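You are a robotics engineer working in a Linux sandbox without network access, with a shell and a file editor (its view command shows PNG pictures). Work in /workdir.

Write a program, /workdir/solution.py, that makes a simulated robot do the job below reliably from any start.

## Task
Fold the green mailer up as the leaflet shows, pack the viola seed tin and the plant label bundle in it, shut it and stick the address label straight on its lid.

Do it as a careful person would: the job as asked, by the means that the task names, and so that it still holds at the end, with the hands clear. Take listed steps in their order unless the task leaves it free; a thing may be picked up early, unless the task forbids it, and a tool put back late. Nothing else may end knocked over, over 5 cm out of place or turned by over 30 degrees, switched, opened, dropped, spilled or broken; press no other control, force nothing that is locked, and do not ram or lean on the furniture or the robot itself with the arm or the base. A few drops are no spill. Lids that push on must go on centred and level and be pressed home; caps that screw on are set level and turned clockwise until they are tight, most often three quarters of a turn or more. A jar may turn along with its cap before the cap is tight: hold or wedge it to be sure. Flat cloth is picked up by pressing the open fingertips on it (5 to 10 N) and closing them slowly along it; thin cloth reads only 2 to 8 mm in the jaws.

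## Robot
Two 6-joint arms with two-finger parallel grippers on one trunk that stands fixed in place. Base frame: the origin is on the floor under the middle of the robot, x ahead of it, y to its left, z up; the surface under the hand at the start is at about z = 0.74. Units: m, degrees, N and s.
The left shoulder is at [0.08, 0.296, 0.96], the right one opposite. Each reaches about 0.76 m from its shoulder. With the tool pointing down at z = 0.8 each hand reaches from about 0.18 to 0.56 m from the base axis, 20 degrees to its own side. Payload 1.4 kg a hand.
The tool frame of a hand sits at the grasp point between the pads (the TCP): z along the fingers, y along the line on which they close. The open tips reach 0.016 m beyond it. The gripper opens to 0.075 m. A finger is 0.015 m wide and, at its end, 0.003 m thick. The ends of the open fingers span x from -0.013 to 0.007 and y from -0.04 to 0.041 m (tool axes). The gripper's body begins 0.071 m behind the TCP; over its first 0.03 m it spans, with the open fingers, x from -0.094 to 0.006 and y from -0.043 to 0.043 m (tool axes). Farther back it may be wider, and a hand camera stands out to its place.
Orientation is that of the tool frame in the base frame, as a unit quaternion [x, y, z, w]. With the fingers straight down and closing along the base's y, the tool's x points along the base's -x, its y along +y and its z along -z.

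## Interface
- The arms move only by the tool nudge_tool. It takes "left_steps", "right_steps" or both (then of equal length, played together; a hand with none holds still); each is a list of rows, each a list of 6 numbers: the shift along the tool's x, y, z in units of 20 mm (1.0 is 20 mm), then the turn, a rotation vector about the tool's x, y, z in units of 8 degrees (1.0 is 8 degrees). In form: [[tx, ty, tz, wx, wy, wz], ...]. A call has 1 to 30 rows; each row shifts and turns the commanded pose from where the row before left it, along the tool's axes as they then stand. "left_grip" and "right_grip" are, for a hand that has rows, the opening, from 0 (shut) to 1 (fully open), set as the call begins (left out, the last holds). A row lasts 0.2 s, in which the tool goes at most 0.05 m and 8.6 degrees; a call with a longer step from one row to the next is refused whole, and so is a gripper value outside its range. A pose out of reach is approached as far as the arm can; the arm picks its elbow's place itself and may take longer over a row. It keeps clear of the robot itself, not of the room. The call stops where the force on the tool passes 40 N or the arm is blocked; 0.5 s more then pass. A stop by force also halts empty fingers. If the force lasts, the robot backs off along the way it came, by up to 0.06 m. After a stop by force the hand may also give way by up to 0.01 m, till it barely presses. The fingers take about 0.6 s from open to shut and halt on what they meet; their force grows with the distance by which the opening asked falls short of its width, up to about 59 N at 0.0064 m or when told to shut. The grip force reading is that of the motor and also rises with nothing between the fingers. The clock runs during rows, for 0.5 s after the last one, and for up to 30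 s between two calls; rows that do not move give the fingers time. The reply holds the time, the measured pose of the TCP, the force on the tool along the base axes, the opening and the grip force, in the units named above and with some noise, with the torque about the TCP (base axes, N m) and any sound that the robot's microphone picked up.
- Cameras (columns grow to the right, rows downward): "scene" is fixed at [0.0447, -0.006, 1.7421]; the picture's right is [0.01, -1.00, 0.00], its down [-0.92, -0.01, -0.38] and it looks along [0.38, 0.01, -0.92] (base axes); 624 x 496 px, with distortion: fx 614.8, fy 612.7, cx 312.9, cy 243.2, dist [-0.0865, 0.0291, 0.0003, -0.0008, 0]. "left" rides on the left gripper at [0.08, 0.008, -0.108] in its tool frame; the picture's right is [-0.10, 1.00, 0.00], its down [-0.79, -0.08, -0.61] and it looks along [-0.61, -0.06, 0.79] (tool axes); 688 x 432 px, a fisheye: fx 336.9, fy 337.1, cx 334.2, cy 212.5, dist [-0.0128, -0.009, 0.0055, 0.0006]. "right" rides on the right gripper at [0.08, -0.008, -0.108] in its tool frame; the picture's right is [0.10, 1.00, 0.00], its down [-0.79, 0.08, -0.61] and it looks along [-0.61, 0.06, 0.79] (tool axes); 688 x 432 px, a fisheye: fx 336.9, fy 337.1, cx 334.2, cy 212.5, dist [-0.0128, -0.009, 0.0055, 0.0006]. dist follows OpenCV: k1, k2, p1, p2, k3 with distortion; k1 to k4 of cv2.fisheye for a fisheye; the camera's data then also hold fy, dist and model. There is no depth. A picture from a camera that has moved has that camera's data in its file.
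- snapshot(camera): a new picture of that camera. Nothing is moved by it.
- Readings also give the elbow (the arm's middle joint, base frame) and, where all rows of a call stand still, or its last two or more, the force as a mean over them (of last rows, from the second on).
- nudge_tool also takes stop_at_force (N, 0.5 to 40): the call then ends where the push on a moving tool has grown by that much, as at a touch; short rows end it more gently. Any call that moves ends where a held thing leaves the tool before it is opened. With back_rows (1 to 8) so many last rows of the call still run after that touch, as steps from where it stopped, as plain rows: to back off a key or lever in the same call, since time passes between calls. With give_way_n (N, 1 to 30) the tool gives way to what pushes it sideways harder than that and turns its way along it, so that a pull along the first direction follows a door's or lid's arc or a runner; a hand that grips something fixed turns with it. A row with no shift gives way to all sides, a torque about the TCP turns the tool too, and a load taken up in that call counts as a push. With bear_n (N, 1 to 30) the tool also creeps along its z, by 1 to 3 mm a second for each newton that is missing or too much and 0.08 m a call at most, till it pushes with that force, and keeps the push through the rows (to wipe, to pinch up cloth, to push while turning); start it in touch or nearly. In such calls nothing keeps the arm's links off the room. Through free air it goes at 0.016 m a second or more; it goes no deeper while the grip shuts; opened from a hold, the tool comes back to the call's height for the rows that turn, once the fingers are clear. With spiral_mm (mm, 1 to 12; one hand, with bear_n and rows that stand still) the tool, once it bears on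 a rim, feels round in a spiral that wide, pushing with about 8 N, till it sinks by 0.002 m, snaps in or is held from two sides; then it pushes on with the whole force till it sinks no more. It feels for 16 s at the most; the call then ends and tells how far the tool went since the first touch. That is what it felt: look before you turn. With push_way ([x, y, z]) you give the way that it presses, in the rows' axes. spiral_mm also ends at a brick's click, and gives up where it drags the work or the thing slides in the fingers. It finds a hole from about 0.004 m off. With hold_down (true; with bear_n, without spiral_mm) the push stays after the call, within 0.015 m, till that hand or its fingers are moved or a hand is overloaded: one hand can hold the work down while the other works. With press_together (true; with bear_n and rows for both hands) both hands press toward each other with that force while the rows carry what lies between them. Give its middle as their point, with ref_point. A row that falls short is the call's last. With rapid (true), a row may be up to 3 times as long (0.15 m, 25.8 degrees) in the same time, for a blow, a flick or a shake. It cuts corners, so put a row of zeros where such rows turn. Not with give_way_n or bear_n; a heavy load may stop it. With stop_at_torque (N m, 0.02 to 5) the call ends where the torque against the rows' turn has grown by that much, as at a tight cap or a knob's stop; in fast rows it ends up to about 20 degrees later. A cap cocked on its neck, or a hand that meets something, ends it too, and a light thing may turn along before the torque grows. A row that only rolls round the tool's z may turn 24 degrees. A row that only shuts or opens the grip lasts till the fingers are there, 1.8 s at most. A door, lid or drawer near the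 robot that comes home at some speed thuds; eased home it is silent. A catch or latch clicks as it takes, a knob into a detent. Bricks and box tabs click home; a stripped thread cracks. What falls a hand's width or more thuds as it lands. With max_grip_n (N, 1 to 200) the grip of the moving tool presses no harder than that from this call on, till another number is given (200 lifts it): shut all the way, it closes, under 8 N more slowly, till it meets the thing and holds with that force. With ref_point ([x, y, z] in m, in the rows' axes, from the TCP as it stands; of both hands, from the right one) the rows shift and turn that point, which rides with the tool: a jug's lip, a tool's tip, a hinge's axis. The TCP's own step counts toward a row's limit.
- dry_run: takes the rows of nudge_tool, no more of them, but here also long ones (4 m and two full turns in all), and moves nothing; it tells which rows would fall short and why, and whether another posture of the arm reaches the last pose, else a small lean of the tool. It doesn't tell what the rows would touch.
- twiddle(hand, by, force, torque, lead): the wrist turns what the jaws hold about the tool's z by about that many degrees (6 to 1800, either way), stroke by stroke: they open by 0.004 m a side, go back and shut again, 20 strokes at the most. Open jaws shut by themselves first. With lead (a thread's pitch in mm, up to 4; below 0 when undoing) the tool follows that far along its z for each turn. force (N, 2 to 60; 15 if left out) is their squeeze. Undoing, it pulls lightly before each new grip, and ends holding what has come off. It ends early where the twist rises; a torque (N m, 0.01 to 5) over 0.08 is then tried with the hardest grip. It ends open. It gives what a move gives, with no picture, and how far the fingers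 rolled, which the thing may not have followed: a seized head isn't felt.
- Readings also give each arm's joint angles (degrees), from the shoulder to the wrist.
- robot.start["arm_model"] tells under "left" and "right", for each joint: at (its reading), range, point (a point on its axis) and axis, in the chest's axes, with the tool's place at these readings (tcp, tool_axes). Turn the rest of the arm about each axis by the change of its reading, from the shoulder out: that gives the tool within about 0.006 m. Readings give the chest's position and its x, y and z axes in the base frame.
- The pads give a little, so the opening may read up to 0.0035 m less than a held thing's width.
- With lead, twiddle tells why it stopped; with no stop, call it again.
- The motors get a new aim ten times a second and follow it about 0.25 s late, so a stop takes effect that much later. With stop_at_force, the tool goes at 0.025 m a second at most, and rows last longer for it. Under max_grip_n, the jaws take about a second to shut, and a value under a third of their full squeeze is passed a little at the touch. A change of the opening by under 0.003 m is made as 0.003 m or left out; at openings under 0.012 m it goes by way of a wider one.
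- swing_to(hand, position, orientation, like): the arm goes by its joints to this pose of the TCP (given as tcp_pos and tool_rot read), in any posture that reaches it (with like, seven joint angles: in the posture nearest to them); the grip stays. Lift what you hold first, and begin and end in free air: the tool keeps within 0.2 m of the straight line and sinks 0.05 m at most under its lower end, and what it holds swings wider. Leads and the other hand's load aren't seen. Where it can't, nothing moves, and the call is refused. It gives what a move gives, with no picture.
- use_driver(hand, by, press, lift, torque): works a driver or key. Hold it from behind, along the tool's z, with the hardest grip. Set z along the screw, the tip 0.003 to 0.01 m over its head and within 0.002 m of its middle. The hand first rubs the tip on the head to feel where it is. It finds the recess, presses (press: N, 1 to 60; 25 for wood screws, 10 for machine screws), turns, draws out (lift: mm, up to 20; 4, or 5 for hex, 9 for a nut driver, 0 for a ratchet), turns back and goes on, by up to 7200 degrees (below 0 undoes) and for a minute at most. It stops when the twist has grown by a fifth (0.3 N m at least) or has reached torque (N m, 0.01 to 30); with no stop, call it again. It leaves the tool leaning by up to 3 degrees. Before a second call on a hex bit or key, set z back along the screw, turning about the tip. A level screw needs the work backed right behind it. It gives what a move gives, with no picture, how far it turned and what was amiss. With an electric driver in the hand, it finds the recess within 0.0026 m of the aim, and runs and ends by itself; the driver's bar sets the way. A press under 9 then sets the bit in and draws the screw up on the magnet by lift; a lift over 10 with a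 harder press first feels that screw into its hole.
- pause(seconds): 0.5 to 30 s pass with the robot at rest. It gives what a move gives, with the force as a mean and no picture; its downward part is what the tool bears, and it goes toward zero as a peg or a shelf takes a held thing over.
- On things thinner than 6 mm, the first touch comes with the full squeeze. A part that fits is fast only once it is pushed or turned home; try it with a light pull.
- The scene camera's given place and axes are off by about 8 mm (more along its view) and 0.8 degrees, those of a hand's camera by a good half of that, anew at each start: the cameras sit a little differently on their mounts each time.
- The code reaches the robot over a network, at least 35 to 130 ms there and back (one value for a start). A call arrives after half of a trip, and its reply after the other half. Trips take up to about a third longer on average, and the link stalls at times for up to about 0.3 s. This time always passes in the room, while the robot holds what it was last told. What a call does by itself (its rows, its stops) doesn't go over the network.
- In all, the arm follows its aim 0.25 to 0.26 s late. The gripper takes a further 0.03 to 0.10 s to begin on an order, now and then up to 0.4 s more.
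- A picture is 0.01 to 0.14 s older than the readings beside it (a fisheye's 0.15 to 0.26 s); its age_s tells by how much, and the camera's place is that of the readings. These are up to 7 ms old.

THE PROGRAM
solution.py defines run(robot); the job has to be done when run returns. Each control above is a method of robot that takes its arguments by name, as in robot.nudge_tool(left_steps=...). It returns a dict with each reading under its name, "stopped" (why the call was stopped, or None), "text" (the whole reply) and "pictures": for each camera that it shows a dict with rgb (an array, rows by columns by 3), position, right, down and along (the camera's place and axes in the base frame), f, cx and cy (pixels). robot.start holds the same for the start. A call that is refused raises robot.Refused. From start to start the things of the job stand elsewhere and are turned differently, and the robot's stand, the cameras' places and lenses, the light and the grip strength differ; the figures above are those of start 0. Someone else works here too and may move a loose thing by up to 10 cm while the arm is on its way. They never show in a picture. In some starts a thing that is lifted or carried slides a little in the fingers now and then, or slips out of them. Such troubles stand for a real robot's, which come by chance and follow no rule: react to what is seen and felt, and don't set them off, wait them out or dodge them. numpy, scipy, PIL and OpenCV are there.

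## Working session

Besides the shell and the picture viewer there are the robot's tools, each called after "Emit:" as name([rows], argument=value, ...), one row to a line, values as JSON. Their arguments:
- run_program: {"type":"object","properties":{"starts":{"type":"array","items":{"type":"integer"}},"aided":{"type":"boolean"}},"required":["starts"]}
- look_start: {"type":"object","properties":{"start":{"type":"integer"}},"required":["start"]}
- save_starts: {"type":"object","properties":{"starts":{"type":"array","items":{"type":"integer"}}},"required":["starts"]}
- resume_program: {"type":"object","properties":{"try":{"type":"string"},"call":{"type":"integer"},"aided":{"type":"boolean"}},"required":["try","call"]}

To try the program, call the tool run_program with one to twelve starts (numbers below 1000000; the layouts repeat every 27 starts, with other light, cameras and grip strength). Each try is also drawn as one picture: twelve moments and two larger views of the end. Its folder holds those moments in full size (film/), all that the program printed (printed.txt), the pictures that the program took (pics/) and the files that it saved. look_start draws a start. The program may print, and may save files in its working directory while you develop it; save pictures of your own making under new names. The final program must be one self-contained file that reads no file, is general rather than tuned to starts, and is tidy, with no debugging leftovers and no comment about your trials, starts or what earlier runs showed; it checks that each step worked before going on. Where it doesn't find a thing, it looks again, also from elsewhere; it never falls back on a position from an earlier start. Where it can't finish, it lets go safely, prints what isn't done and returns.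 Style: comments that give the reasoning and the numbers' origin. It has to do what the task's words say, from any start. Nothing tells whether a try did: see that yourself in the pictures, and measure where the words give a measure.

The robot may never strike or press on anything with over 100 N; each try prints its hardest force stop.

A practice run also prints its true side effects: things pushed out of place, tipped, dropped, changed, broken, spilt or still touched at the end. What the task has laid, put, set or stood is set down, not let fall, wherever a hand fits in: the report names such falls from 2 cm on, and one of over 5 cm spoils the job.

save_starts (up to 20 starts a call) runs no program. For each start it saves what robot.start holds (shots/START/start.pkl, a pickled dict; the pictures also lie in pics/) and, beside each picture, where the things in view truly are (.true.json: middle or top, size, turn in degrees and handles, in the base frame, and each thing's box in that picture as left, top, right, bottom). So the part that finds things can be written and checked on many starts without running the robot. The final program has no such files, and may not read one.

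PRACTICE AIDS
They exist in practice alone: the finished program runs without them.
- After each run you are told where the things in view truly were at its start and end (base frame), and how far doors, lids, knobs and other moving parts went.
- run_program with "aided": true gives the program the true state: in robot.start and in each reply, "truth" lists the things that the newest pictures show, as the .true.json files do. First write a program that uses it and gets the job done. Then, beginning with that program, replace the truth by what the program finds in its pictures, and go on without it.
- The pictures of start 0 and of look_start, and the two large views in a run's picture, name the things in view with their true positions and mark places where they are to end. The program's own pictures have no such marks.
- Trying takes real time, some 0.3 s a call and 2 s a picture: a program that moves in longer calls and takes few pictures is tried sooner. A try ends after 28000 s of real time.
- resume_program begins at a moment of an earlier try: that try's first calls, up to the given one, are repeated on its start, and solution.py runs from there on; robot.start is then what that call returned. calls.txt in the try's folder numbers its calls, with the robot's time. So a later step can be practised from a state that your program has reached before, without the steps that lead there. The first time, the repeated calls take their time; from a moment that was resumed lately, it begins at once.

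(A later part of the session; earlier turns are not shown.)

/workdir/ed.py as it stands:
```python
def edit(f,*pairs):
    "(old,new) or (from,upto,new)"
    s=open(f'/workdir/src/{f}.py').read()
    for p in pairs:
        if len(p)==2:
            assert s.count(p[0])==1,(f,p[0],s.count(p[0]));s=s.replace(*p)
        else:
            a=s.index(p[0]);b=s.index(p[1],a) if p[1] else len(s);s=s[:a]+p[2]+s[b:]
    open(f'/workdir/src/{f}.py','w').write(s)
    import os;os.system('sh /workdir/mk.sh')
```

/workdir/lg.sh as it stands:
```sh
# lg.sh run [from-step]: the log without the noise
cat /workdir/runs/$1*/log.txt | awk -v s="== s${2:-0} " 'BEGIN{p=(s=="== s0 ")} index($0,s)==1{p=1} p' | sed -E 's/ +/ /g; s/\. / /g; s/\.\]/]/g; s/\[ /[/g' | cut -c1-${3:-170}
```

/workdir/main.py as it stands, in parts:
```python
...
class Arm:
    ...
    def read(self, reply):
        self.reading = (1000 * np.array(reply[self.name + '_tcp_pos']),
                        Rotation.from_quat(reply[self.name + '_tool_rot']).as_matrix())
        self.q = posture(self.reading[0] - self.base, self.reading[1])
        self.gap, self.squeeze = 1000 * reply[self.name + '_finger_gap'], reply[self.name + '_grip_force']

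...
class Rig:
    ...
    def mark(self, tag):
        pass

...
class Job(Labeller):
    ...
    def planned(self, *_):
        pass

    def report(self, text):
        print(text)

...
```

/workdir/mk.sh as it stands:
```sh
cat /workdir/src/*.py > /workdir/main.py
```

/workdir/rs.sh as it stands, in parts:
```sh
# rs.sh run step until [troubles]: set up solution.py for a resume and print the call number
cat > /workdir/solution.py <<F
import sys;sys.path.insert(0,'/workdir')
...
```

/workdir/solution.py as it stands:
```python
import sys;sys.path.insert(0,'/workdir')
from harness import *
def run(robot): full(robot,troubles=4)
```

Emit:
run_program(starts=[43,37,28,132,139], aided=true)

```text
start 43: the program ran to its end; ended at 1279 s after 698 calls; force stops 0; side effects: none; picture: runs/119_start43/film.png
truly, at the start (base frame, m): green mailer middle [0.244, 0.044, 0.741], turned -83.0 degrees; viola seed tin middle [0.441, 0.274, 0.748], turned -28.0 degrees; green mailer inside top [0.248, 0.044, 0.743], turned -83.0 degrees; plant label bundle middle [0.472, 0.398, 0.748], turned -174.0 degrees; address label middle [0.403, -0.346, 0.815], turned -64.0 degrees; green mailer right outer wall middle [0.259, -0.079, 0.741], turned to -0.0 degrees (shut 90.0, open 0.0); green mailer left back ear middle [0.312, 0.167, 0.741], turned to 0.0 degrees (shut 90.0, open 0.0); green mailer right back ear middle [0.34, -0.058, 0.741], turned to 0.0 degrees (shut 90.0, open 0.0); green mailer right wall top middle [0.264, -0.113, 0.741], turned to 0.0 degrees (shut 90.0, open 0.0); green mailer left lid wing middle [0.396, 0.168, 0.741], turned to 0.0 degrees (shut 90.0, open 0.0); green mailer right front ear middle [0.176, -0.079, 0.741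], turned to -0.0 degrees (shut 90.0, open 0.0); green mailer right inner wall middle [0.268, -0.146, 0.741], turned to 0.0 degrees (shut 90.0, open 0.0); green mailer back wall middle [0.327, 0.054, 0.741], turned to -0.0 degrees (shut 90.0, open 0.0); green mailer left wall top middle [0.224, 0.2, 0.741], turned to 0.0 degrees (shut 90.0, open 0.0); green mailer left inner wall middle [0.22, 0.233, 0.741], turned to 0.0 degrees (shut 90.0, open 0.0); green mailer left outer wall middle [0.229, 0.167, 0.741], turned to -0.0 degrees (shut 90.0, open 0.0)
truly, at the end (base frame, m): address label middle [0.43, -0.045, 0.802], turned -83.0 degrees; green mailer left wall top middle [0.407, 0.065, 0.803], turned to 82.8 degrees (shut 90.0, open 0.0); green mailer right wall top middle [0.433, -0.114, 0.803], turned to 79.2 degrees (shut 90.0, open 0.0); label feeder middle [0.439, -0.328, 0.777], turned -64.0 degrees; green mailer left outer wall middle [0.407, 0.068, 0.772], turned to 89.6 degrees (shut 90.0, open 0.0); green mailer right outer wall middle [0.433, -0.117, 0.772], turned to 89.6 degrees (shut 90.0, open 0.0); green mailer left inner wall middle [0.408, 0.061, 0.773], turned to 96.5 degrees (shut 90.0, open 0.0); green mailer left lid wing middle [0.41, 0.057, 0.778], turned to 89.0 degrees (shut 90.0, open 0.0); green mailer right inner wall middle [0.432, -0.11, 0.774], turned to 100.0 degrees (shut 90.0, open 0.0); green mailer lid middle [0.42, -0.025, 0.8], turned to 91.5 degrees (shut 90.0, open 0.0); green mailer front wall middle [0.367, -0.032, 0.772], turned to 89.3 degrees (shut 90.0, open 0.0); green mailer back wall middle [0.472, -0.017, 0.772], turned to 91.1 degrees (shut 90.0, open 0.0); leaflet middle [0.685, 0.144, 0.873], turned -90.0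 degrees; blue blotter middle [0.393, 0.585, 0.751], turned -89.0 degrees; batten rest middle [0.356, 0.585, 0.744], turned -90.0 degrees; cover card middle [0.308, 0.585, 0.751], turned -89.0 degrees
truly, parts that move: green mailer right outer wall turns from 90 (shut) to 0 (open) degrees: -0 at the start, -0.1 to 90.4 on the way, 89.6 at the end; green mailer left back ear turns from 90 (shut) to 0 (open) degrees: 0 at the start, -28.8 to 169.1 on the way, 89.5 at the end; green mailer right back ear turns from 90 (shut) to 0 (open) degrees: 0 at the start, -28.8 to 164.1 on the way, 89.5 at the end; green mailer right wall top turns from 90 (shut) to 0 (open) degrees: 0 at the start, 0 to 83.9 on the way, 79.2 at the end; green mailer left lid wing turns from 90 (shut) to 0 (open) degrees: 0 at the start, -33.3 to 152.5 on the way, 89 at the end; green mailer right front ear turns from 90 (shut) to 0 (open) degrees: -0 at the start, -35.9 to 157.3 on the way, 89.5 at the end; green mailer right inner wall turns from 90 (shut) to 0 (open) degrees: 0 at the start, -0.1 to 113.5 on the way, 100 at the end; green mailer back wall turns from 90 (shut) to 0 (open) degrees: -0 at the start, -0 to 92.2 on the way, 91.1 at the end
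The mailer is folded, packed, shut and labelled.

start 37: the program ran to its end; ended at 1114 s after 584 calls; force stops 0; side effects: none; picture: runs/119_start37/film.png
truly, at the start (base frame, m): green mailer middle [0.406, 0.1, 0.741], turned -77.0 degrees; viola seed tin middle [0.427, 0.393, 0.748], turned 10.0 degrees; green mailer inside top [0.41, 0.101, 0.743], turned -77.0 degrees; plant label bundle middle [0.592, 0.329, 0.748], turned -180.0 degrees; address label middle [0.574, -0.272, 0.815], turned -106.0 degrees; green mailer right front ear middle [0.35, -0.029, 0.741], turned to -0.0 degrees (shut 90.0, open 0.0); green mailer front wall middle [0.324, 0.082, 0.741], turned to -0.0 degrees (shut 90.0, open 0.0); green mailer left inner wall middle [0.364, 0.286, 0.741], turned to 0.0 degrees (shut 90.0, open 0.0); green mailer left wall top middle [0.371, 0.254, 0.741], turned to 0.0 degrees (shut 90.0, open 0.0); green mailer left outer wall middle [0.379, 0.221, 0.741], turned to -0.0 degrees (shut 90.0, open 0.0); green mailer right outer wall middle [0.433, -0.021, 0.741], turned to -0.0 degrees (shut 90.0, open 0.0); green mailer left front ear middle [0.3, 0.193, 0.741], turned to -0.0 degrees (shut 90.0, open 0.0); green mailer right wall top middle [0.44, -0.054, 0.741], turned to 0.0 degrees (shut 90.0, open 0.0); green mailer right inner wall middle [0.447, -0.087, 0.741], turned to 0.0 degrees (shut 90.0, open 0.0); green mailer left back ear middle [0.462, 0.229, 0.741], turned to 0.0 degrees (shut 90.0, open 0.0); green mailer right back ear middle [0.511, 0.007, 0.741], turned to 0.0 degrees (shut 90.0, open 0.0)
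truly, at the end (base frame, m): address label middle [0.384, -0.067, 0.802], turned -94.0 degrees; green mailer right wall top middle [0.38, -0.137, 0.803], turned to 85.3 degrees (shut 90.0, open 0.0); green mailer left wall top middle [0.393, 0.043, 0.803], turned to 84.4 degrees (shut 90.0, open 0.0); green mailer right outer wall middle [0.38, -0.14, 0.772], turned to 89.6 degrees (shut 90.0, open 0.0); green mailer left outer wall middle [0.393, 0.046, 0.772], turned to 89.6 degrees (shut 90.0, open 0.0); green mailer right inner wall middle [0.381, -0.133, 0.773], turned to 94.0 degrees (shut 90.0, open 0.0); green mailer right lid wing middle [0.382, -0.129, 0.778], turned to 89.0 degrees (shut 90.0, open 0.0); green mailer left inner wall middle [0.392, 0.039, 0.773], turned to 94.9 degrees (shut 90.0, open 0.0); green mailer left lid wing middle [0.393, 0.035, 0.778], turned to 89.0 degrees (shut 90.0, open 0.0); green mailer lid middle [0.387, -0.047, 0.8], turned to 91.5 degrees (shut 90.0, open 0.0); green mailer front wall middle [0.333, -0.043, 0.772], turned to 89.3 degrees (shut 90.0, open 0.0); green mailer tuck flap middle [0.336, -0.044, 0.771], turned to 88.1 degrees (shut 90.0, open 0.0); green mailer back wall middle [0.439, -0.051, 0.772], turned to 91.1 degrees (shut 90.0, open 0.0); label feeder middle [0.613, -0.283, 0.777], turned -106.0 degrees
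truly, parts that move: green mailer right front ear turns from 90 (shut) to 0 (open) degrees: -0 at the start, -23.4 to 158.7 on the way, 89.5 at the end; green mailer front wall turns from 90 (shut) to 0 (open) degrees: -0 at the start, -0.5 to 144.8 on the way, 89.3 at the end; green mailer left inner wall turns from 90 (shut) to 0 (open) degrees: 0 at the start, -0.1 to 110.7 on the way, 94.9 at the end; green mailer left wall top turns from 90 (shut) to 0 (open) degrees: 0 at the start, -0.1 to 98.9 on the way, 84.4 at the end; green mailer left outer wall turns from 90 (shut) to 0 (open) degrees: -0 at the start, -7.2 to 90.4 on the way, 89.6 at the end; green mailer right outer wall turns from 90 (shut) to 0 (open) degrees: -0 at the start, -0.1 to 90.7 on the way, 89.6 at the end; green mailer left front ear turns from 90 (shut) to 0 (open) degrees: -0 at the start, -33.4 to 163.4 on the way, 89.5 at the end; green mailer right wall top turns from 90 (shut) to 0 (open) degrees: 0 at the start, 0 to 88.2 on the way, 85.3 at the end
The mailer is folded, packed, shut and labelled.

start 28: the program ran to its end; ended at 1143 s after 610 calls; force stops 1, the hardest at 40 N; side effects: none; picture: runs/119_start28/film.png
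truly, at the start (base frame, m): green mailer middle [0.343, -0.104, 0.741], turned -105.0 degrees; viola seed tin middle [0.35, 0.261, 0.748], turned -95.0 degrees; green mailer inside top [0.347, -0.105, 0.743], turned -105.0 degrees; plant label bundle middle [0.423, 0.219, 0.748], turned -75.0 degrees; address label middle [0.309, -0.447, 0.815], turned -121.0 degrees; green mailer right outer wall middle [0.312, -0.224, 0.741], turned to -0.0 degrees (shut 90.0, open 0.0); green mailer front wall middle [0.263, -0.083, 0.741], turned to 0.0 degrees (shut 90.0, open 0.0); green mailer right front ear middle [0.234, -0.192, 0.741], turned to -0.0 degrees (shut 90.0, open 0.0); green mailer right wall top middle [0.303, -0.257, 0.741], turned to 0.0 degrees (shut 90.0, open 0.0); green mailer back wall middle [0.425, -0.126, 0.741], turned to -0.0 degrees (shut 90.0, open 0.0); green mailer right back ear middle [0.394, -0.235, 0.741], turned to 0.0 degrees (shut 90.0, open 0.0); green mailer right inner wall middle [0.294, -0.289, 0.741], turned to 0.0 degrees (shut 90.0, open 0.0); green mailer left front ear middle [0.293, 0.027, 0.741], turned to -0.0 degrees (shut 90.0, open 0.0); green mailer left outer wall middle [0.375, 0.016, 0.741], turned to -0.0 degrees (shut 90.0, open 0.0); green mailer left wall top middle [0.384, 0.049, 0.741], turned to 0.0 degrees (shut 90.0, open 0.0); green mailer left inner wall middle [0.393, 0.081, 0.741], turned to 0.0 degrees (shut 90.0, open 0.0)
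truly, at the end (base frame, m): address label middle [0.412, -0.031, 0.802], turned -86.0 degrees; green mailer left wall top middle [0.41, 0.08, 0.803], turned to 83.7 degrees (shut 90.0, open 0.0); green mailer right wall top middle [0.42, -0.1, 0.802], turned to 92.2 degrees (shut 90.0, open 0.0); green mailer left outer wall middle [0.41, 0.083, 0.772], turned to 89.6 degrees (shut 90.0, open 0.0); green mailer right outer wall middle [0.42, -0.104, 0.772], turned to 89.6 degrees (shut 90.0, open 0.0); green mailer left inner wall middle [0.41, 0.076, 0.773], turned to 95.6 degrees (shut 90.0, open 0.0); green mailer left lid wing middle [0.412, 0.072, 0.778], turned to 89.0 degrees (shut 90.0, open 0.0); green mailer right lid wing middle [0.421, -0.092, 0.778], turned to 89.0 degrees (shut 90.0, open 0.0); green mailer right inner wall middle [0.42, -0.096, 0.772], turned to 87.2 degrees (shut 90.0, open 0.0); green mailer lid middle [0.415, -0.01, 0.8], turned to 91.5 degrees (shut 90.0, open 0.0); green mailer front wall middle [0.361, -0.013, 0.772], turned to 89.3 degrees (shut 90.0, open 0.0); green mailer back wall middle [0.468, -0.007, 0.772], turned to 91.1 degrees (shut 90.0, open 0.0); cover card middle [0.358, 0.435, 0.751], turned -89.0 degrees; label feeder middle [0.344, -0.467, 0.777], turned -121.0 degrees; batten rest middle [0.406, 0.435, 0.744], turned -90.0 degrees; blue blotter middle [0.443, 0.435, 0.751], turned -89.0 degrees
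truly, parts that move: green mailer right outer wall turns from 90 (shut) to 0 (open) degrees: -0 at the start, -0.5 to 90.6 on the way, 89.6 at the end; green mailer front wall turns from 90 (shut) to 0 (open) degrees: 0 at the start, -0.1 to 146.5 on the way, 89.3 at the end; green mailer right front ear turns from 90 (shut) to 0 (open) degrees: -0 at the start, -27.9 to 157.1 on the way, 89.5 at the end; green mailer right wall top turns from 90 (shut) to 0 (open) degrees: 0 at the start, 0 to 99.1 on the way, 92.2 at the end; green mailer back wall turns from 90 (shut) to 0 (open) degrees: -0 at the start, -0 to 93 on the way, 91.1 at the end; green mailer right back ear turns from 90 (shut) to 0 (open) degrees: 0 at the start, -30.9 to 168.4 on the way, 89.5 at the end; green mailer right inner wall turns from 90 (shut) to 0 (open) degrees: 0 at the start, -0.1 to 110.3 on the way, 87.2 at the end; green mailer left front ear turns from 90 (shut) to 0 (open) degrees: -0 at the start, -33.2 to 161.2 on the way, 89.5 at the end
The mailer is folded, packed, shut and labelled.

start 132: the program ran to its end; ended at 1137 s after 586 calls; force stops 0; side effects: none; picture: runs/119_start132/film.png
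truly, at the start (base frame, m): green mailer middle [0.386, 0.042, 0.741], turned -124.0 degrees; viola seed tin middle [0.335, 0.32, 0.748], turned -94.0 degrees; green mailer inside top [0.389, 0.04, 0.743], turned -124.0 degrees; plant label bundle middle [0.439, 0.267, 0.748], turned 76.0 degrees; address label middle [0.519, -0.405, 0.815], turned -88.0 degrees; green mailer left front ear middle [0.382, 0.182, 0.741], turned to -0.0 degrees (shut 90.0, open 0.0); green mailer right front ear middle [0.254, -0.005, 0.741], turned to -0.0 degrees (shut 90.0, open 0.0); green mailer right wall top middle [0.297, -0.088, 0.741], turned to 0.0 degrees (shut 90.0, open 0.0); green mailer right outer wall middle [0.316, -0.06, 0.741], turned to -0.0 degrees (shut 90.0, open 0.0); green mailer right inner wall middle [0.278, -0.116, 0.741], turned to 0.0 degrees (shut 90.0, open 0.0); green mailer front wall middle [0.317, 0.089, 0.741], turned to 0.0 degrees (shut 90.0, open 0.0); green mailer left outer wall middle [0.456, 0.145, 0.741], turned to -0.0 degrees (shut 90.0, open 0.0); green mailer left wall top middle [0.475, 0.173, 0.741], turned to 0.0 degrees (shut 90.0, open 0.0); green mailer right back ear middle [0.39, -0.098, 0.741], turned to 0.0 degrees (shut 90.0, open 0.0); green mailer left inner wall middle [0.494, 0.2, 0.741], turned to 0.0 degrees (shut 90.0, open 0.0); green mailer left back ear middle [0.518, 0.089, 0.741], turned to 0.0 degrees (shut 90.0, open 0.0)
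truly, at the end (base frame, m): address label middle [0.408, -0.024, 0.802], turned -91.0 degrees; green mailer right wall top middle [0.406, -0.094, 0.802], turned to 91.1 degrees (shut 90.0, open 0.0); green mailer left wall top middle [0.408, 0.086, 0.803], turned to 81.9 degrees (shut 90.0, open 0.0); green mailer right outer wall middle [0.406, -0.097, 0.772], turned to 89.5 degrees (shut 90.0, open 0.0); green mailer left outer wall middle [0.408, 0.09, 0.772], turned to 89.6 degrees (shut 90.0, open 0.0); green mailer left inner wall middle [0.408, 0.083, 0.773], turned to 97.3 degrees (shut 90.0, open 0.0); green mailer right lid wing middle [0.408, -0.086, 0.778], turned to 89.0 degrees (shut 90.0, open 0.0); green mailer left lid wing middle [0.409, 0.079, 0.778], turned to 89.0 degrees (shut 90.0, open 0.0); green mailer right inner wall middle [0.406, -0.09, 0.772], turned to 88.3 degrees (shut 90.0, open 0.0); green mailer lid middle [0.407, -0.004, 0.8], turned to 91.5 degrees (shut 90.0, open 0.0); green mailer front wall middle [0.353, -0.003, 0.772], turned to 89.3 degrees (shut 90.0, open 0.0); green mailer tuck flap middle [0.356, -0.004, 0.771], turned to 88.1 degrees (shut 90.0, open 0.0); green mailer back wall middle [0.46, -0.004, 0.772], turned to 91.1 degrees (shut 90.0, open 0.0); label feeder middle [0.559, -0.404, 0.777], turned -88.0 degrees; cover card middle [0.408, 0.485, 0.751], turned -89.0 degrees; pink blotter middle [0.323, 0.485, 0.751], turned -91.0 degrees
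truly, parts that move: green mailer left front ear turns from 90 (shut) to 0 (open) degrees: -0 at the start, -27.9 to 161.1 on the way, 89.5 at the end; green mailer right front ear turns from 90 (shut) to 0 (open) degrees: -0 at the start, -33.4 to 160.7 on the way, 89.5 at the end; green mailer right wall top turns from 90 (shut) to 0 (open) degrees: 0 at the start, 0 to 99 on the way, 91.1 at the end; green mailer right outer wall turns from 90 (shut) to 0 (open) degrees: -0 at the start, -5.3 to 90.6 on the way, 89.5 at the end; green mailer right inner wall turns from 90 (shut) to 0 (open) degrees: 0 at the start, -1.1 to 109.9 on the way, 88.3 at the end; green mailer front wall turns from 90 (shut) to 0 (open) degrees: 0 at the start, -0.1 to 146.7 on the way, 89.3 at the end; green mailer left outer wall turns from 90 (shut) to 0 (open) degrees: -0 at the start, -0.1 to 90.6 on the way, 89.6 at the end; green mailer left wall top turns from 90 (shut) to 0 (open) degrees: 0 at the start, 0 to 93.1 on the way, 81.9 at the end
The mailer is folded, packed, shut and labelled.

start 139: the program ran to its end; ended at 1200 s after 639 calls; force stops 0; side effects: none; picture: runs/119_start139/film.png
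truly, at the start (base frame, m): green mailer middle [0.444, -0.137, 0.741], turned -96.0 degrees; viola seed tin middle [0.356, 0.216, 0.748], turned -117.0 degrees; green mailer inside top [0.448, -0.138, 0.743], turned -96.0 degrees; plant label bundle middle [0.564, 0.184, 0.748], turned 107.0 degrees; address label middle [0.381, -0.437, 0.815], turned -118.0 degrees; green mailer right front ear middle [0.35, -0.241, 0.741], turned to -0.0 degrees (shut 90.0, open 0.0); green mailer left front ear middle [0.375, -0.016, 0.741], turned to -0.0 degrees (shut 90.0, open 0.0); green mailer left inner wall middle [0.465, 0.053, 0.741], turned to 0.0 degrees (shut 90.0, open 0.0); green mailer front wall middle [0.361, -0.128, 0.741], turned to 0.0 degrees (shut 90.0, open 0.0); green mailer left wall top middle [0.462, 0.02, 0.741], turned to 0.0 degrees (shut 90.0, open 0.0); green mailer right outer wall middle [0.431, -0.261, 0.741], turned to -0.0 degrees (shut 90.0, open 0.0); green mailer right wall top middle [0.427, -0.294, 0.741], turned to 0.0 degrees (shut 90.0, open 0.0); green mailer left outer wall middle [0.458, -0.014, 0.741], turned to -0.0 degrees (shut 90.0, open 0.0); green mailer right inner wall middle [0.424, -0.327, 0.741], turned to 0.0 degrees (shut 90.0, open 0.0); green mailer right back ear middle [0.514, -0.259, 0.741], turned to 0.0 degrees (shut 90.0, open 0.0); label feeder middle [0.417, -0.456, 0.777], turned -118.0 degrees
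truly, at the end (base frame, m): address label middle [0.426, -0.027, 0.802], turned -88.0 degrees; green mailer left wall top middle [0.427, 0.08, 0.803], turned to 81.1 degrees (shut 90.0, open 0.0); green mailer right wall top middle [0.43, -0.1, 0.802], turned to 92.2 degrees (shut 90.0, open 0.0); green mailer left outer wall middle [0.427, 0.084, 0.772], turned to 89.6 degrees (shut 90.0, open 0.0); green mailer right outer wall middle [0.43, -0.103, 0.772], turned to 89.6 degrees (shut 90.0, open 0.0); green mailer left inner wall middle [0.427, 0.077, 0.774], turned to 98.2 degrees (shut 90.0, open 0.0); green mailer right lid wing middle [0.431, -0.092, 0.778], turned to 89.0 degrees (shut 90.0, open 0.0); green mailer right inner wall middle [0.43, -0.096, 0.772], turned to 87.1 degrees (shut 90.0, open 0.0); green mailer lid middle [0.429, -0.01, 0.8], turned to 91.5 degrees (shut 90.0, open 0.0); green mailer front wall middle [0.375, -0.01, 0.772], turned to 89.3 degrees (shut 90.0, open 0.0); green mailer tuck flap middle [0.378, -0.01, 0.771], turned to 88.1 degrees (shut 90.0, open 0.0); green mailer back wall middle [0.481, -0.009, 0.772], turned to 91.1 degrees (shut 90.0, open 0.0); label feeder middle [0.417, -0.456, 0.777], turned -118.0 degrees; cover card middle [0.408, 0.435, 0.751], turned -89.0 degrees; batten rest middle [0.456, 0.435, 0.744], turned -90.0 degrees; pink blotter middle [0.323, 0.435, 0.751], turned -91.0 degrees
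truly, parts that move: green mailer right front ear turns from 90 (shut) to 0 (open) degrees: -0 at the start, -33.9 to 156 on the way, 89.5 at the end; green mailer left front ear turns from 90 (shut) to 0 (open) degrees: -0 at the start, -27.9 to 164.4 on the way, 89.5 at the end; green mailer left inner wall turns from 90 (shut) to 0 (open) degrees: 0 at the start, -0.1 to 110.7 on the way, 98.2 at the end; green mailer front wall turns from 90 (shut) to 0 (open) degrees: 0 at the start, 0 to 146.4 on the way, 89.3 at the end; green mailer left wall top turns from 90 (shut) to 0 (open) degrees: 0 at the start, -0.1 to 91 on the way, 81.1 at the end; green mailer right outer wall turns from 90 (shut) to 0 (open) degrees: -0 at the start, -6.1 to 90.5 on the way, 89.6 at the end; green mailer right wall top turns from 90 (shut) to 0 (open) degrees: 0 at the start, -0.6 to 99.1 on the way, 92.2 at the end; green mailer left outer wall turns from 90 (shut) to 0 (open) degrees: -0 at the start, -0.1 to 90.4 on the way, 89.6 at the end
506 While trying to fold the left wing: the crease wing is at 17 degrees.
The mailer is folded, packed, shut and labelled.
```

```bash
cd /workdir && sh lg.sh 119_start139 10 190 | head -32; sh lg.sh 119_start28 0 190 | grep -B3 -A3 "stopped" | head -20; cat /tmp/pl_new.txt; grep -n "mark\|planned\|report\|lacks" src/*.py | grep -v "^src/[0-9A]_[a-z]*.py:[0-9]*: *self.mark(" 
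```

```text
== s10 fold the tuck flap call 452 clock 824.6 MB 478
 plan [421 -49 24] Lj5=4
 plan -> [400 0 0]
457 pinched | d [-2 -2] 0 L[-15 88 30][0 -1 0]g8.8
465 LOOK [396 -2 0] llw=1
469 pinched | d [-1 3] 0 R[-13 88 30][2 -2 0]g8.8
472 LOOK [396 0 0] 
476 pinched tf=14 l=9 | d [2 0] -1 L[26 54 195][-2 -1 0]g3.4 R[-14 88 27][0 -4 -3]g8.8
478 top llw=-7 riw=86 rwt=95 tf=116 l=-1 | d [1 -4] -7 L[3 55 162][-25 0 25]g5.3 R[-19 90 23][-5 -2 -7]g9.9
488 LOOK [397 0 -5] l=3 tf=70 llw=1 rwt=82 riw=98
== s11 fold the left wing call 488 clock 901.4 MB 478
492 pinched riw=87 rwt=94 | d [-1 4] 0 R[-13 87 30][2 -2 0]g8.8
495 LOOK [396 2 -5] tf=75 rwt=82 riw=98
498 wing llw=17 riw=86 rwt=94 tf=63 bw=91 l=14 fw=89 | d [0 1] 1 L[61 61 141][36 9 28]g0.0 R[-14 88 27][-1 -4 -3]g8.8
506 LOOK [395 5 -4] fw=92 l=5 tf=71 rwt=82 riw=98 ERR tf=71(58)
506 TROUBLE While trying to fold the left wing: the crease wing is at 17 degrees.
524 LOOK [395 6 -4] tf=64 ERR tf=64(58)
528 pinched riw=87 rwt=93 | d [-1 3] 0 R[-13 88 31][2 -1 1]g8.8
531 LOOK [395 9 -4] tf=61 rwt=82 riw=98
534 wing llw=150 riw=87 rwt=94 tf=58 l=0 | d [-0 1] 0 L[31 50 122][10 -2 10]g0.0 R[-16 89 28][-2 -3 -2]g8.8
542 LOOK [395 8 -5] l=3 llw=91 rwt=82 riw=98
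== s12 fold the right wing call 542 clock 1011.1 MB 478
546 pinched llw=87 rwt=92 | d [-1 -2] 0 L[-13 88 31][2 -1 1]g8.8
549 LOOK [397 4 -5] tf=62 llw=93 rwt=82
552 wing llw=87 rwt=92 tf=58 l=0 rlw=150 | d [-3 1] 0 L[-18 89 27][-1 -4 -3]g8.8 R[35 51 122][10 -1 8]g0.0
560 LOOK [395 5 -5] l=6 llw=89 rlw=89 rwt=82
== s13 shut the lid call 560 clock 1053.0 MB 478
 plan [395 5 -5] Lj2=6
 plan -> [380 30 4]
565 pinched llw=87 rwt=92 | d [0 -2] 0 L[-13 88 30][2 -1 0]g8.8
573 LOOK [379 29 4] llw=90 rwt=82
576 press llw=87 rwt=92 tf=119 l=17 | d [0 -0] 0 L[18 7 141][-12 3 -15]g39.9
155 top low=-5 lfe=8 row=2 fw=100 | d [7 -4] 7 L[-52 106 35][-6 -2 0]g2.1 R[21 39 7][3 -2 4]g74.2
160 LOOK [389 -121 -6] fw=74 l=6 lfe=32 rfe=-4 low=-1 POSE [0.4 3.9 0.1] ERR fw=74(52)
164 pinched lfe=1 rfe=-0 | d [2 -7] 1 L[-62 116 29][1 8 -6]g1.9 R[9 43 4][4 1 1]g74.6
 ! 165 stopped in row 19 (right hand): the force on the tool passed its limit at 40 N (the readings are from after the stop); the command
167 top lfe=-32 row=0 fw=143 bw=77 rfe=-19 | d [-5 -10] 0 L[-41 107 30][-16 2 7]g5.4 R[16 42 4][11 -1 1]g74.6
183 LOOK [387 -127 -12] fw=88 lfe=-4 rfe=3 ERR rfe=3(-13)
== s4 fold the right ears call 183 clock 340.5 MB 471
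--
545 LOOK [375 54 -1] rwt=82
548 press l=9 rwt=92 tf=120 | d [1 -3] 0 L[33 7 149][-6 3 -11]g39.8
550 43 l=22 bw=91 tf=118 | d [1 -3] 0 L[1 7 129][14 2 5]g40.5
 ! 551 stopped in row 4 (left hand): the held thing left the tool; the commanded pose is now the measured one
553 fork l=34 tf=130 | d [-3 -3] 1 L[-11 6 120][5 2 6]g27.8
555 60 l=57 tf=121 | d [-3 -3] 0 L[-30 7 97][-5 2 0]g27.8
557 in l=76 tf=115 | d [1 -4] 1 L[-37 5 71][-6 0 -4]g28.0
28 [ 343. -103.  -14.] |1R|2>410,-90,-20R(Rj5=2)|3>370,-120,-12L|4>370,-30,12|5>410,-90,4|6L|7>400,0,0|8>400,-30,-4|9>400,-45,12|10>400,0,0L|11|12|13>370,-45,-4R h3:4|14 17s
29 [364. -39.  12.] |1L|2>390,-30,4L|3L(Rlid=3)|4>370,15,16|5>400,-30,4|6L|7>400,60,0|8>400,0,0|9>390,-30,12|10>400,0,0L|11(Lj3=2)|12|13>380,-45,-8R h3:4|14 17s
31 [ 433. -132.   -6.] |1>390,-30,-16R|2R|3>430,-15,-4R(Llid=2)|4|5(Lroom=3)|6L|7(Rroom=3)|8|9>400,-30,12|10>400,0,0L|11|12|13>370,45,4L h1:2|14>410,0,-4 22s
37 [414.  99.  12.] |1>410,-15,20L|2>420,30,16L|3>420,-30,-8L|4|5|6R|7|8|9>410,-30,12|10L(Lj5=3)|11|12>400,15,-4|13>390,-75,0R h0:0|14(Rchest=3) 22s
38 [ 440. -147.   16.] |1>410,-150,20>400,-135,24L(card=2 floor=4)|2>410,-60,8L|3>430,-45,0R(Rj5=2)|4|5|6L(Lroom=2)|7|8>400,-15,8|9|10L|11|12>400,30,-4|13>390,75,0L h3:10|14>410,0,4 24s
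43 [240.  46.   8.] |1>300,-30,8L|2>370,15,0R(Rj5=3)|3>370,-30,-8L|4>370,45,20|5>390,0,-4|6>360,75,16R(Lchest=9 Rj3=5 Rroom=5)|7>390,-30,0|8|9|10R|11>380,-15,16|12>390,0,-4|13>370,30,4L h5:10|14>410,-15,8 36s
44 [324.  21.  10.] |1R|2>400,-45,-16>420,-30,-16R|3>400,-120,-16L|4>380,15,20|5>400,-30,0|6L(Lroom=2)|7>400,60,-4|8>400,15,0|9>400,-30,12|10L(Lj5=2)|11|12>390,0,-4|13>370,45,0L h0:0|14 23s
47 [351. -17. -10.] |1R|2>400,30,-8R|3>390,-15,-4L|4|5|6L|7>420,45,12|8>400,0,0|9>400,-30,12|10L(Lj5=3)|11|12>400,0,-4|13>380,-45,-4R h4:40|14>410,0,4 34s
49 [373.  -8.  12.] |1L|2>410,-15,12L|3>390,15,4R|4|5(Lroom=3)|6R(Rchest=2)|7|8|9>400,-30,12|10>400,0,0L|11|12|13>370,-45,0R h1:2|14>400,0,-4 36s
52 [319. -16.  22.] |1L|2>400,15,8L(Lj5=2)|3>380,-90,-12L|4>380,-120,-24(Rchest=5)|5|6>420,0,4L|7>400,75,-4|8|9>410,-30,12|10L(Lj5=3)|11|12>390,-15,-8|13>370,30,4L h5:10|14>410,-15,8 27s
12 [375. 130.  32.] |1>370,75,8L|2>420,105,20L(Lj5=2)|3>380,-15,-4L|4|5|6>430,45,-8R|7|8|9>400,-30,12|10L(Lj5=3)|11|12>390,15,-4|13>380,45,8L h0:0|14>410,0,0 23s
14 [409.  72.  25.] |1>390,30,8L|2L(Lj5=3)|3R|4>390,-15,-4|5|6L(Lchest=3)|7|8|9>410,-45,12|10>400,0,0L|11|12|13>390,60,4L h0:0|14 14s
15 [368. 144. -21.] |1>310,120,4L|2>400,120,-8R|3>380,-45,-8L|4(card=2 Rchest=2)|5(card=2)|6>410,105,-20>430,105,-12R|7(Lj3=2)|8|9>370,45,4|10L|11|12>380,0,-8|13>370,45,4L h0:0|14>390,30,0 24s
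17 [324.  21.   9.] |1R|2>400,-45,-16>420,-30,-16R|3>400,-120,-16L|4>380,15,20|5>400,-30,0|6L(Lroom=2)|7>400,60,-4|8>400,15,0|9>410,-30,12|10L(Lj5=2)|11|12>390,0,-4|13>370,45,0L h0:0|14 19s
24 [389.  43. -34.] |1>420,-60,-8>360,-15,4L|2>410,-30,12L|3>400,-30,0R|4|5|6R|7(Lroom=2)|8|9>400,-30,12|10L(Lj5=3)|11|12>390,15,-4|13>370,45,4L h0:0|14>410,0,0 29s
26 [276. 176.  -1.] |1L|2>420,90,24L|3>430,120,12L(Lj5=2 Rlid=3)|4|5|6L|7>380,180,0|8|9>410,0,16|10>400,0,0L|11|12|13>370,45,0L h0:0|14 24s
7 [316.  31. -10.] |1>300,30,-4L|2>390,30,8L(Lj5=3)|3>370,150,16R(Llid=2)|4|5>330,-15,-20>350,0,-24|6>340,15,-12>420,75,16L(Lchest=4)|7>390,120,20(Rroom=3)|8>400,15,0|9>400,-30,12|10L(Lj5=3)|11|12>390,-15,-4|13>370,-45,-4R h1:2|14>410,0,-4 30s
8 [294. 102. -23.] |1>330,75,-4R|2>390,60,-4R|3>390,30,-4L(Lj5=2)|4>400,90,8|5(Lroom=2)|6>430,75,12L|7>400,135,-4|8>400,15,0|9>400,-30,12|10L(Lj5=3)|11|12>390,15,-4|13>370,45,4L h0:0|14(Rchest=3) 28s
9 [313. -58.  28.] |1L(card=2)|2>370,0,-4R(Rj5=2)|3>380,-75,-12L|4>420,30,12|5|6>430,45,-16R|7>400,-15,0|8|9|10R|11>390,30,12|12>390,0,-4|13>370,45,0L h0:0|14(Rchest=2) 22s
src/4_rig.py:129:    def mark(self, tag):
src/9_label.py:27:        """What each hold lacks at the feeder, in degrees from the joints' ends and mm from the trunk.
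src/A_job.py:85:        lacks = [0.5 * (22 + elbow_room - self.room.clearance(placed(card, poses), elbow_room).min(1)),
src/A_job.py:94:            lacks += list((JOINT_WEIGHT * beyond + 0.5 * np.maximum(beyond - 32, 0)).T)
src/A_job.py:95:            lacks.append(0.5 * (14 - arm.chest_room(placed(guards[some].reshape(-1, 3), poses).reshape(len(poses), -1, 4, 3)).min(1)))
src/A_job.py:100:                lacks.append(0.5 * (10 - room) + 0.5 * np.maximum(-room, 0))  # a real knock counts double
src/A_job.py:103:            lacks.append(0.5 * (4 + 11 * reaching_in + MOTOR_RADIUS - standing.query(beside_lid, distance_upper_bound=50)[0].min(1)))
src/A_job.py:105:            lacks.append(0.5 * (15 + self.room.lookup(self.room.outside, placed(pressing, poses)).max(1, initial=-99)))
src/A_job.py:106:        self.lacks = np.maximum(lacks, 0)
src/A_job.py:107:        return (self.lacks ** 2).sum(0)
src/A_job.py:126:            self.planned(needs[np.argmin(staying)][0], self.mailer.pose, reaching_in)
src/A_job.py:155:            self.planned(None, POSES[best], goal)
src/A_job.py:162:    def planned(self, *_):
src/A_job.py:165:    def report(self, text):
src/A_job.py:188:                self.report(f'While backing off: {trouble}.')
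src/A_job.py:219:                self.report(f'While trying to {title}: {trouble}.')
```

```bash
cd /workdir && cat > final.py <<'F'
"main.py without the development hooks -> solution.py"
import re,os,sys
os.system('sh /workdir/mk.sh')
s=open('/workdir/main.py').read()
s=re.sub(r'^ *self\.(mark|planned)\(.*\n','',s,flags=re.M)
for old,new in(("    def mark(self, tag):\n        pass\n\n",""),("    def planned(self, *_):\n        pass\n\n",""),("    def report(self, text):\n        print(text)\n\n",""),
  ("        self.lacks = np.maximum(lacks, 0)\n        return (self.lacks ** 2).sum(0)\n","        return (np.maximum(lacks, 0) ** 2).sum(0)\n")):
    assert s.count(old)==1,old;s=s.replace(old,new)
s=s.replace('self.report(','print(')
compile(s,'solution.py','exec')
open('/workdir/solution.py','w').write(s)
import ast,collections
names=collections.Counter(re.findall(r'[A-Za-z_]\w*',s))
t=ast.parse(s)
defs=[n.name for n in ast.walk(t) if isinstance(n,(ast.FunctionDef,ast.ClassDef))]+[x.id for n in t.body if isinstance(n,ast.Assign) for x in ast.walk(n.targets[0]) if isinstance(x,ast.Name)]+[a.asname or a.name for n in t.body if isinstance(n,(ast.Import,ast.ImportFrom)) for a in n.names]
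print(len(s.split('\n')),'lines; unused:',[d for d in defs if names[d]<2],'long:',[i+1 for i,l in enumerate(s.split('\n')) if len(l)>135])
F
python final.py; python -m pyflakes solution.py 2>&1 | head; cat src/2_vision.py | head -5
```

```text
2253 lines; unused: ['run'] long: [1818]
python3.13: No module named pyflakes
# ---------------------------------------------------------------------------- pictures

# Colours are divided by the table's, which takes out the light and the camera's cast. The card
# then reads as below, and anything grey, such as a hand, as a multiple of (1, 1.08, 1.26).
CARD_COLOUR = vec(0.39, 0.73, 0.60)
```

Emit:
run_program(starts=[200,201,202,203,204,205,206,207,208,209])

```text
start 200: the program ran to its end; ended at 1104 s after 517 calls; force stops 1, the hardest at 40 N; side effects: none; picture: runs/120_start200/film.png
truly, at the start (base frame, m): green mailer middle [0.43, -0.149, 0.741], turned -75.0 degrees; viola seed tin middle [0.385, 0.247, 0.748], turned -30.0 degrees; green mailer inside top [0.434, -0.148, 0.743], turned -75.0 degrees; plant label bundle middle [0.567, 0.11, 0.748], turned 60.0 degrees; address label middle [0.605, -0.357, 0.815], turned -64.0 degrees; green mailer right front ear middle [0.381, -0.28, 0.741], turned to -0.0 degrees (shut 90.0, open 0.0); green mailer left inner wall middle [0.38, 0.035, 0.741], turned to 0.0 degrees (shut 90.0, open 0.0); green mailer front wall middle [0.35, -0.171, 0.741], turned to 0.0 degrees (shut 90.0, open 0.0); green mailer right outer wall middle [0.463, -0.268, 0.741], turned to -0.0 degrees (shut 90.0, open 0.0); green mailer left wall top middle [0.388, 0.003, 0.741], turned to 0.0 degrees (shut 90.0, open 0.0); green mailer right wall top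 middle [0.472, -0.301, 0.741], turned to 0.0 degrees (shut 90.0, open 0.0); green mailer right inner wall middle [0.481, -0.333, 0.741], turned to 0.0 degrees (shut 90.0, open 0.0); green mailer left outer wall middle [0.397, -0.029, 0.741], turned to -0.0 degrees (shut 90.0, open 0.0); green mailer left front ear middle [0.321, -0.061, 0.741], turned to -0.0 degrees (shut 90.0, open 0.0); green mailer right back ear middle [0.54, -0.236, 0.741], turned to 0.0 degrees (shut 90.0, open 0.0); green mailer left back ear middle [0.48, -0.018, 0.741], turned to 0.0 degrees (shut 90.0, open 0.0)
truly, at the end (base frame, m): address label middle [0.412, -0.044, 0.802], turned -82.0 degrees; green mailer right wall top middle [0.422, -0.116, 0.803], turned to 88.2 degrees (shut 90.0, open 0.0); green mailer left wall top middle [0.397, 0.063, 0.803], turned to 80.9 degrees (shut 90.0, open 0.0); green mailer right outer wall middle [0.422, -0.119, 0.772], turned to 89.5 degrees (shut 90.0, open 0.0); green mailer left outer wall middle [0.397, 0.066, 0.772], turned to 89.6 degrees (shut 90.0, open 0.0); green mailer right inner wall middle [0.421, -0.112, 0.773], turned to 91.1 degrees (shut 90.0, open 0.0); green mailer left inner wall middle [0.398, 0.059, 0.774], turned to 98.4 degrees (shut 90.0, open 0.0); green mailer left lid wing middle [0.4, 0.055, 0.778], turned to 89.0 degrees (shut 90.0, open 0.0); green mailer right lid wing middle [0.422, -0.106, 0.778], turned to 93.8 degrees (shut 90.0, open 0.0); green mailer lid middle [0.41, -0.026, 0.8], turned to 91.5 degrees (shut 90.0, open 0.0); green mailer front wall middle [0.356, -0.034, 0.772], turned to 89.3 degrees (shut 90.0, open 0.0); green mailer tuck flap middle [0.359, -0.033, 0.771], turned to 88.1 degrees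 (shut 90.0, open 0.0); green mailer back wall middle [0.462, -0.019, 0.772], turned to 91.1 degrees (shut 90.0, open 0.0); label feeder middle [0.642, -0.339, 0.777], turned -64.0 degrees; pink blotter middle [0.373, 0.435, 0.751], turned -91.0 degrees; cover card middle [0.458, 0.435, 0.751], turned -89.0 degrees
truly, parts that move: green mailer right front ear turns from 90 (shut) to 0 (open) degrees: -0 at the start, -34.6 to 154.6 on the way, 89.5 at the end; green mailer left inner wall turns from 90 (shut) to 0 (open) degrees: 0 at the start, -0.1 to 113.1 on the way, 98.4 at the end; green mailer front wall turns from 90 (shut) to 0 (open) degrees: 0 at the start, 0 to 147.2 on the way, 89.3 at the end; green mailer right outer wall turns from 90 (shut) to 0 (open) degrees: -0 at the start, -3.6 to 90.4 on the way, 89.5 at the end; green mailer left wall top turns from 90 (shut) to 0 (open) degrees: 0 at the start, 0 to 99 on the way, 80.9 at the end; green mailer right wall top turns from 90 (shut) to 0 (open) degrees: 0 at the start, -0.3 to 91.1 on the way, 88.2 at the end; green mailer right inner wall turns from 90 (shut) to 0 (open) degrees: 0 at the start, 0 to 110.4 on the way, 91.1 at the end; green mailer left outer wall turns from 90 (shut) to 0 (open) degrees: -0 at the start, -2 to 90.5 on the way, 89.6 at the end
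The mailer is folded, packed, shut and labelled.

start 201: the program ran to its end; ended at 1155 s after 515 calls; force stops 0; side effects: none; picture: runs/120_start201/film.png
truly, at the start (base frame, m): green mailer middle [0.37, 0.127, 0.741], turned -58.0 degrees; viola seed tin middle [0.336, 0.412, 0.748], turned 59.0 degrees; green mailer inside top [0.374, 0.129, 0.743], turned -58.0 degrees; plant label bundle middle [0.477, 0.458, 0.748], turned -79.0 degrees; address label middle [0.532, -0.207, 0.815], turned -115.0 degrees; green mailer left inner wall middle [0.27, 0.29, 0.741], turned to 0.0 degrees (shut 90.0, open 0.0); green mailer left wall top middle [0.288, 0.261, 0.741], turned to 0.0 degrees (shut 90.0, open 0.0); green mailer left outer wall middle [0.305, 0.232, 0.741], turned to -0.0 degrees (shut 90.0, open 0.0); green mailer left back ear middle [0.381, 0.267, 0.741], turned to 0.0 degrees (shut 90.0, open 0.0); green mailer left front ear middle [0.241, 0.18, 0.741], turned to -0.0 degrees (shut 90.0, open 0.0); green mailer front wall middle [0.299, 0.083, 0.741], turned to 0.0 degrees (shut 90.0, open 0.0); green mailer right front ear middle [0.359, -0.013, 0.741], turned to -0.0 degrees (shut 90.0, open 0.0); green mailer left lid wing middle [0.458, 0.303, 0.741], turned to 0.0 degrees (shut 90.0, open 0.0); green mailer right outer wall middle [0.435, 0.021, 0.741], turned to -0.0 degrees (shut 90.0, open 0.0); green mailer back wall middle [0.442, 0.171, 0.741], turned to -0.0 degrees (shut 90.0, open 0.0); green mailer right wall top middle [0.453, -0.008, 0.741], turned to 0.0 degrees (shut 90.0, open 0.0)
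truly, at the end (base frame, m): address label middle [0.413, -0.028, 0.802], turned -94.0 degrees; green mailer left wall top middle [0.415, 0.083, 0.803], turned to 82.3 degrees (shut 90.0, open 0.0); green mailer right wall top middle [0.405, -0.097, 0.802], turned to 91.1 degrees (shut 90.0, open 0.0); green mailer left outer wall middle [0.416, 0.087, 0.772], turned to 89.6 degrees (shut 90.0, open 0.0); green mailer right outer wall middle [0.405, -0.1, 0.772], turned to 89.6 degrees (shut 90.0, open 0.0); green mailer left inner wall middle [0.415, 0.08, 0.773], turned to 97.0 degrees (shut 90.0, open 0.0); green mailer left lid wing middle [0.416, 0.075, 0.778], turned to 89.0 degrees (shut 90.0, open 0.0); green mailer right lid wing middle [0.406, -0.089, 0.778], turned to 89.0 degrees (shut 90.0, open 0.0); green mailer right inner wall middle [0.405, -0.093, 0.772], turned to 88.3 degrees (shut 90.0, open 0.0); green mailer lid middle [0.41, -0.007, 0.8], turned to 91.4 degrees (shut 90.0, open 0.0); label feeder middle [0.569, -0.224, 0.777], turned -115.0 degrees; green mailer front wall middle [0.356, -0.004, 0.772], turned to 89.3 degrees (shut 90.0, open 0.0); green mailer back wall middle [0.463, -0.01, 0.772], turned to 91.1 degrees (shut 90.0, open 0.0); leaflet middle [0.79, 0.198, 0.873], turned -87.0 degrees
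truly, parts that move: green mailer left inner wall turns from 90 (shut) to 0 (open) degrees: 0 at the start, -0.1 to 110.8 on the way, 97 at the end; green mailer left wall top turns from 90 (shut) to 0 (open) degrees: 0 at the start, -0.5 to 98.3 on the way, 82.3 at the end; green mailer left outer wall turns from 90 (shut) to 0 (open) degrees: -0 at the start, -6.9 to 90.4 on the way, 89.6 at the end; green mailer left back ear turns from 90 (shut) to 0 (open) degrees: 0 at the start, -30.8 to 161.8 on the way, 89.5 at the end; green mailer left front ear turns from 90 (shut) to 0 (open) degrees: -0 at the start, -35.2 to 159.9 on the way, 89.5 at the end; green mailer front wall turns from 90 (shut) to 0 (open) degrees: 0 at the start, -0.1 to 147.4 on the way, 89.3 at the end; green mailer right front ear turns from 90 (shut) to 0 (open) degrees: -0 at the start, -29.9 to 153.7 on the way, 89.5 at the end; green mailer left lid wing turns from 90 (shut) to 0 (open) degrees: 0 at the start, -28.3 to 149.9 on the way, 89 at the end
The mailer is folded, packed, shut and labelled.

start 202: the program ran to its end; ended at 1177 s after 549 calls; force stops 1, the hardest at 40 N; side effects: none; picture: runs/120_start202/film.png
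truly, at the start (base frame, m): green mailer middle [0.351, 0.188, 0.741], turned -94.0 degrees; viola seed tin middle [0.361, 0.48, 0.748], turned 113.0 degrees; green mailer inside top [0.355, 0.188, 0.743], turned -94.0 degrees; plant label bundle middle [0.606, 0.406, 0.748], turned -110.0 degrees; address label middle [0.612, -0.243, 0.815], turned -65.0 degrees; green mailer left inner wall middle [0.366, 0.379, 0.741], turned to 0.0 degrees (shut 90.0, open 0.0); green mailer left wall top middle [0.363, 0.345, 0.741], turned to 0.0 degrees (shut 90.0, open 0.0); green mailer right inner wall middle [0.337, -0.003, 0.741], turned to 0.0 degrees (shut 90.0, open 0.0); green mailer right wall top middle [0.339, 0.031, 0.741], turned to 0.0 degrees (shut 90.0, open 0.0); green mailer left outer wall middle [0.361, 0.312, 0.741], turned to -0.0 degrees (shut 90.0, open 0.0); green mailer right front ear middle [0.26, 0.081, 0.741], turned to -0.0 degrees (shut 90.0, open 0.0); green mailer right outer wall middle [0.342, 0.064, 0.741], turned to -0.0 degrees (shut 90.0, open 0.0); green mailer left front ear middle [0.278, 0.307, 0.741], turned to -0.0 degrees (shut 90.0, open 0.0); green mailer left back ear middle [0.442, 0.295, 0.741], turned to 0.0 degrees (shut 90.0, open 0.0); green mailer right back ear middle [0.425, 0.069, 0.741], turned to 0.0 degrees (shut 90.0, open 0.0); green mailer front wall middle [0.268, 0.194, 0.741], turned to -0.0 degrees (shut 90.0, open 0.0)
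truly, at the end (base frame, m): address label middle [0.408, -0.016, 0.802], turned -94.0 degrees; green mailer right wall top middle [0.406, -0.086, 0.803], turned to 87.5 degrees (shut 90.0, open 0.0); green mailer left wall top middle [0.417, 0.094, 0.803], turned to 79.7 degrees (shut 90.0, open 0.0); green mailer right outer wall middle [0.406, -0.09, 0.772], turned to 89.5 degrees (shut 90.0, open 0.0); green mailer left outer wall middle [0.417, 0.097, 0.772], turned to 89.6 degrees (shut 90.0, open 0.0); green mailer right inner wall middle [0.406, -0.083, 0.773], turned to 91.8 degrees (shut 90.0, open 0.0); green mailer right lid wing middle [0.408, -0.079, 0.778], turned to 89.0 degrees (shut 90.0, open 0.0); green mailer left inner wall middle [0.417, 0.09, 0.774], turned to 99.5 degrees (shut 90.0, open 0.0); green mailer lid middle [0.412, 0.004, 0.8], turned to 91.4 degrees (shut 90.0, open 0.0); green mailer front wall middle [0.358, 0.007, 0.772], turned to 89.3 degrees (shut 90.0, open 0.0); green mailer back wall middle [0.464, 0.0, 0.772], turned to 91.1 degrees (shut 90.0, open 0.0); label feeder middle [0.648, -0.226, 0.777], turned -65.0 degrees; leaflet middle [0.807, 0.105, 0.873], turned -89.0 degrees; cover card middle [0.408, 0.635, 0.751], turned -89.0 degrees
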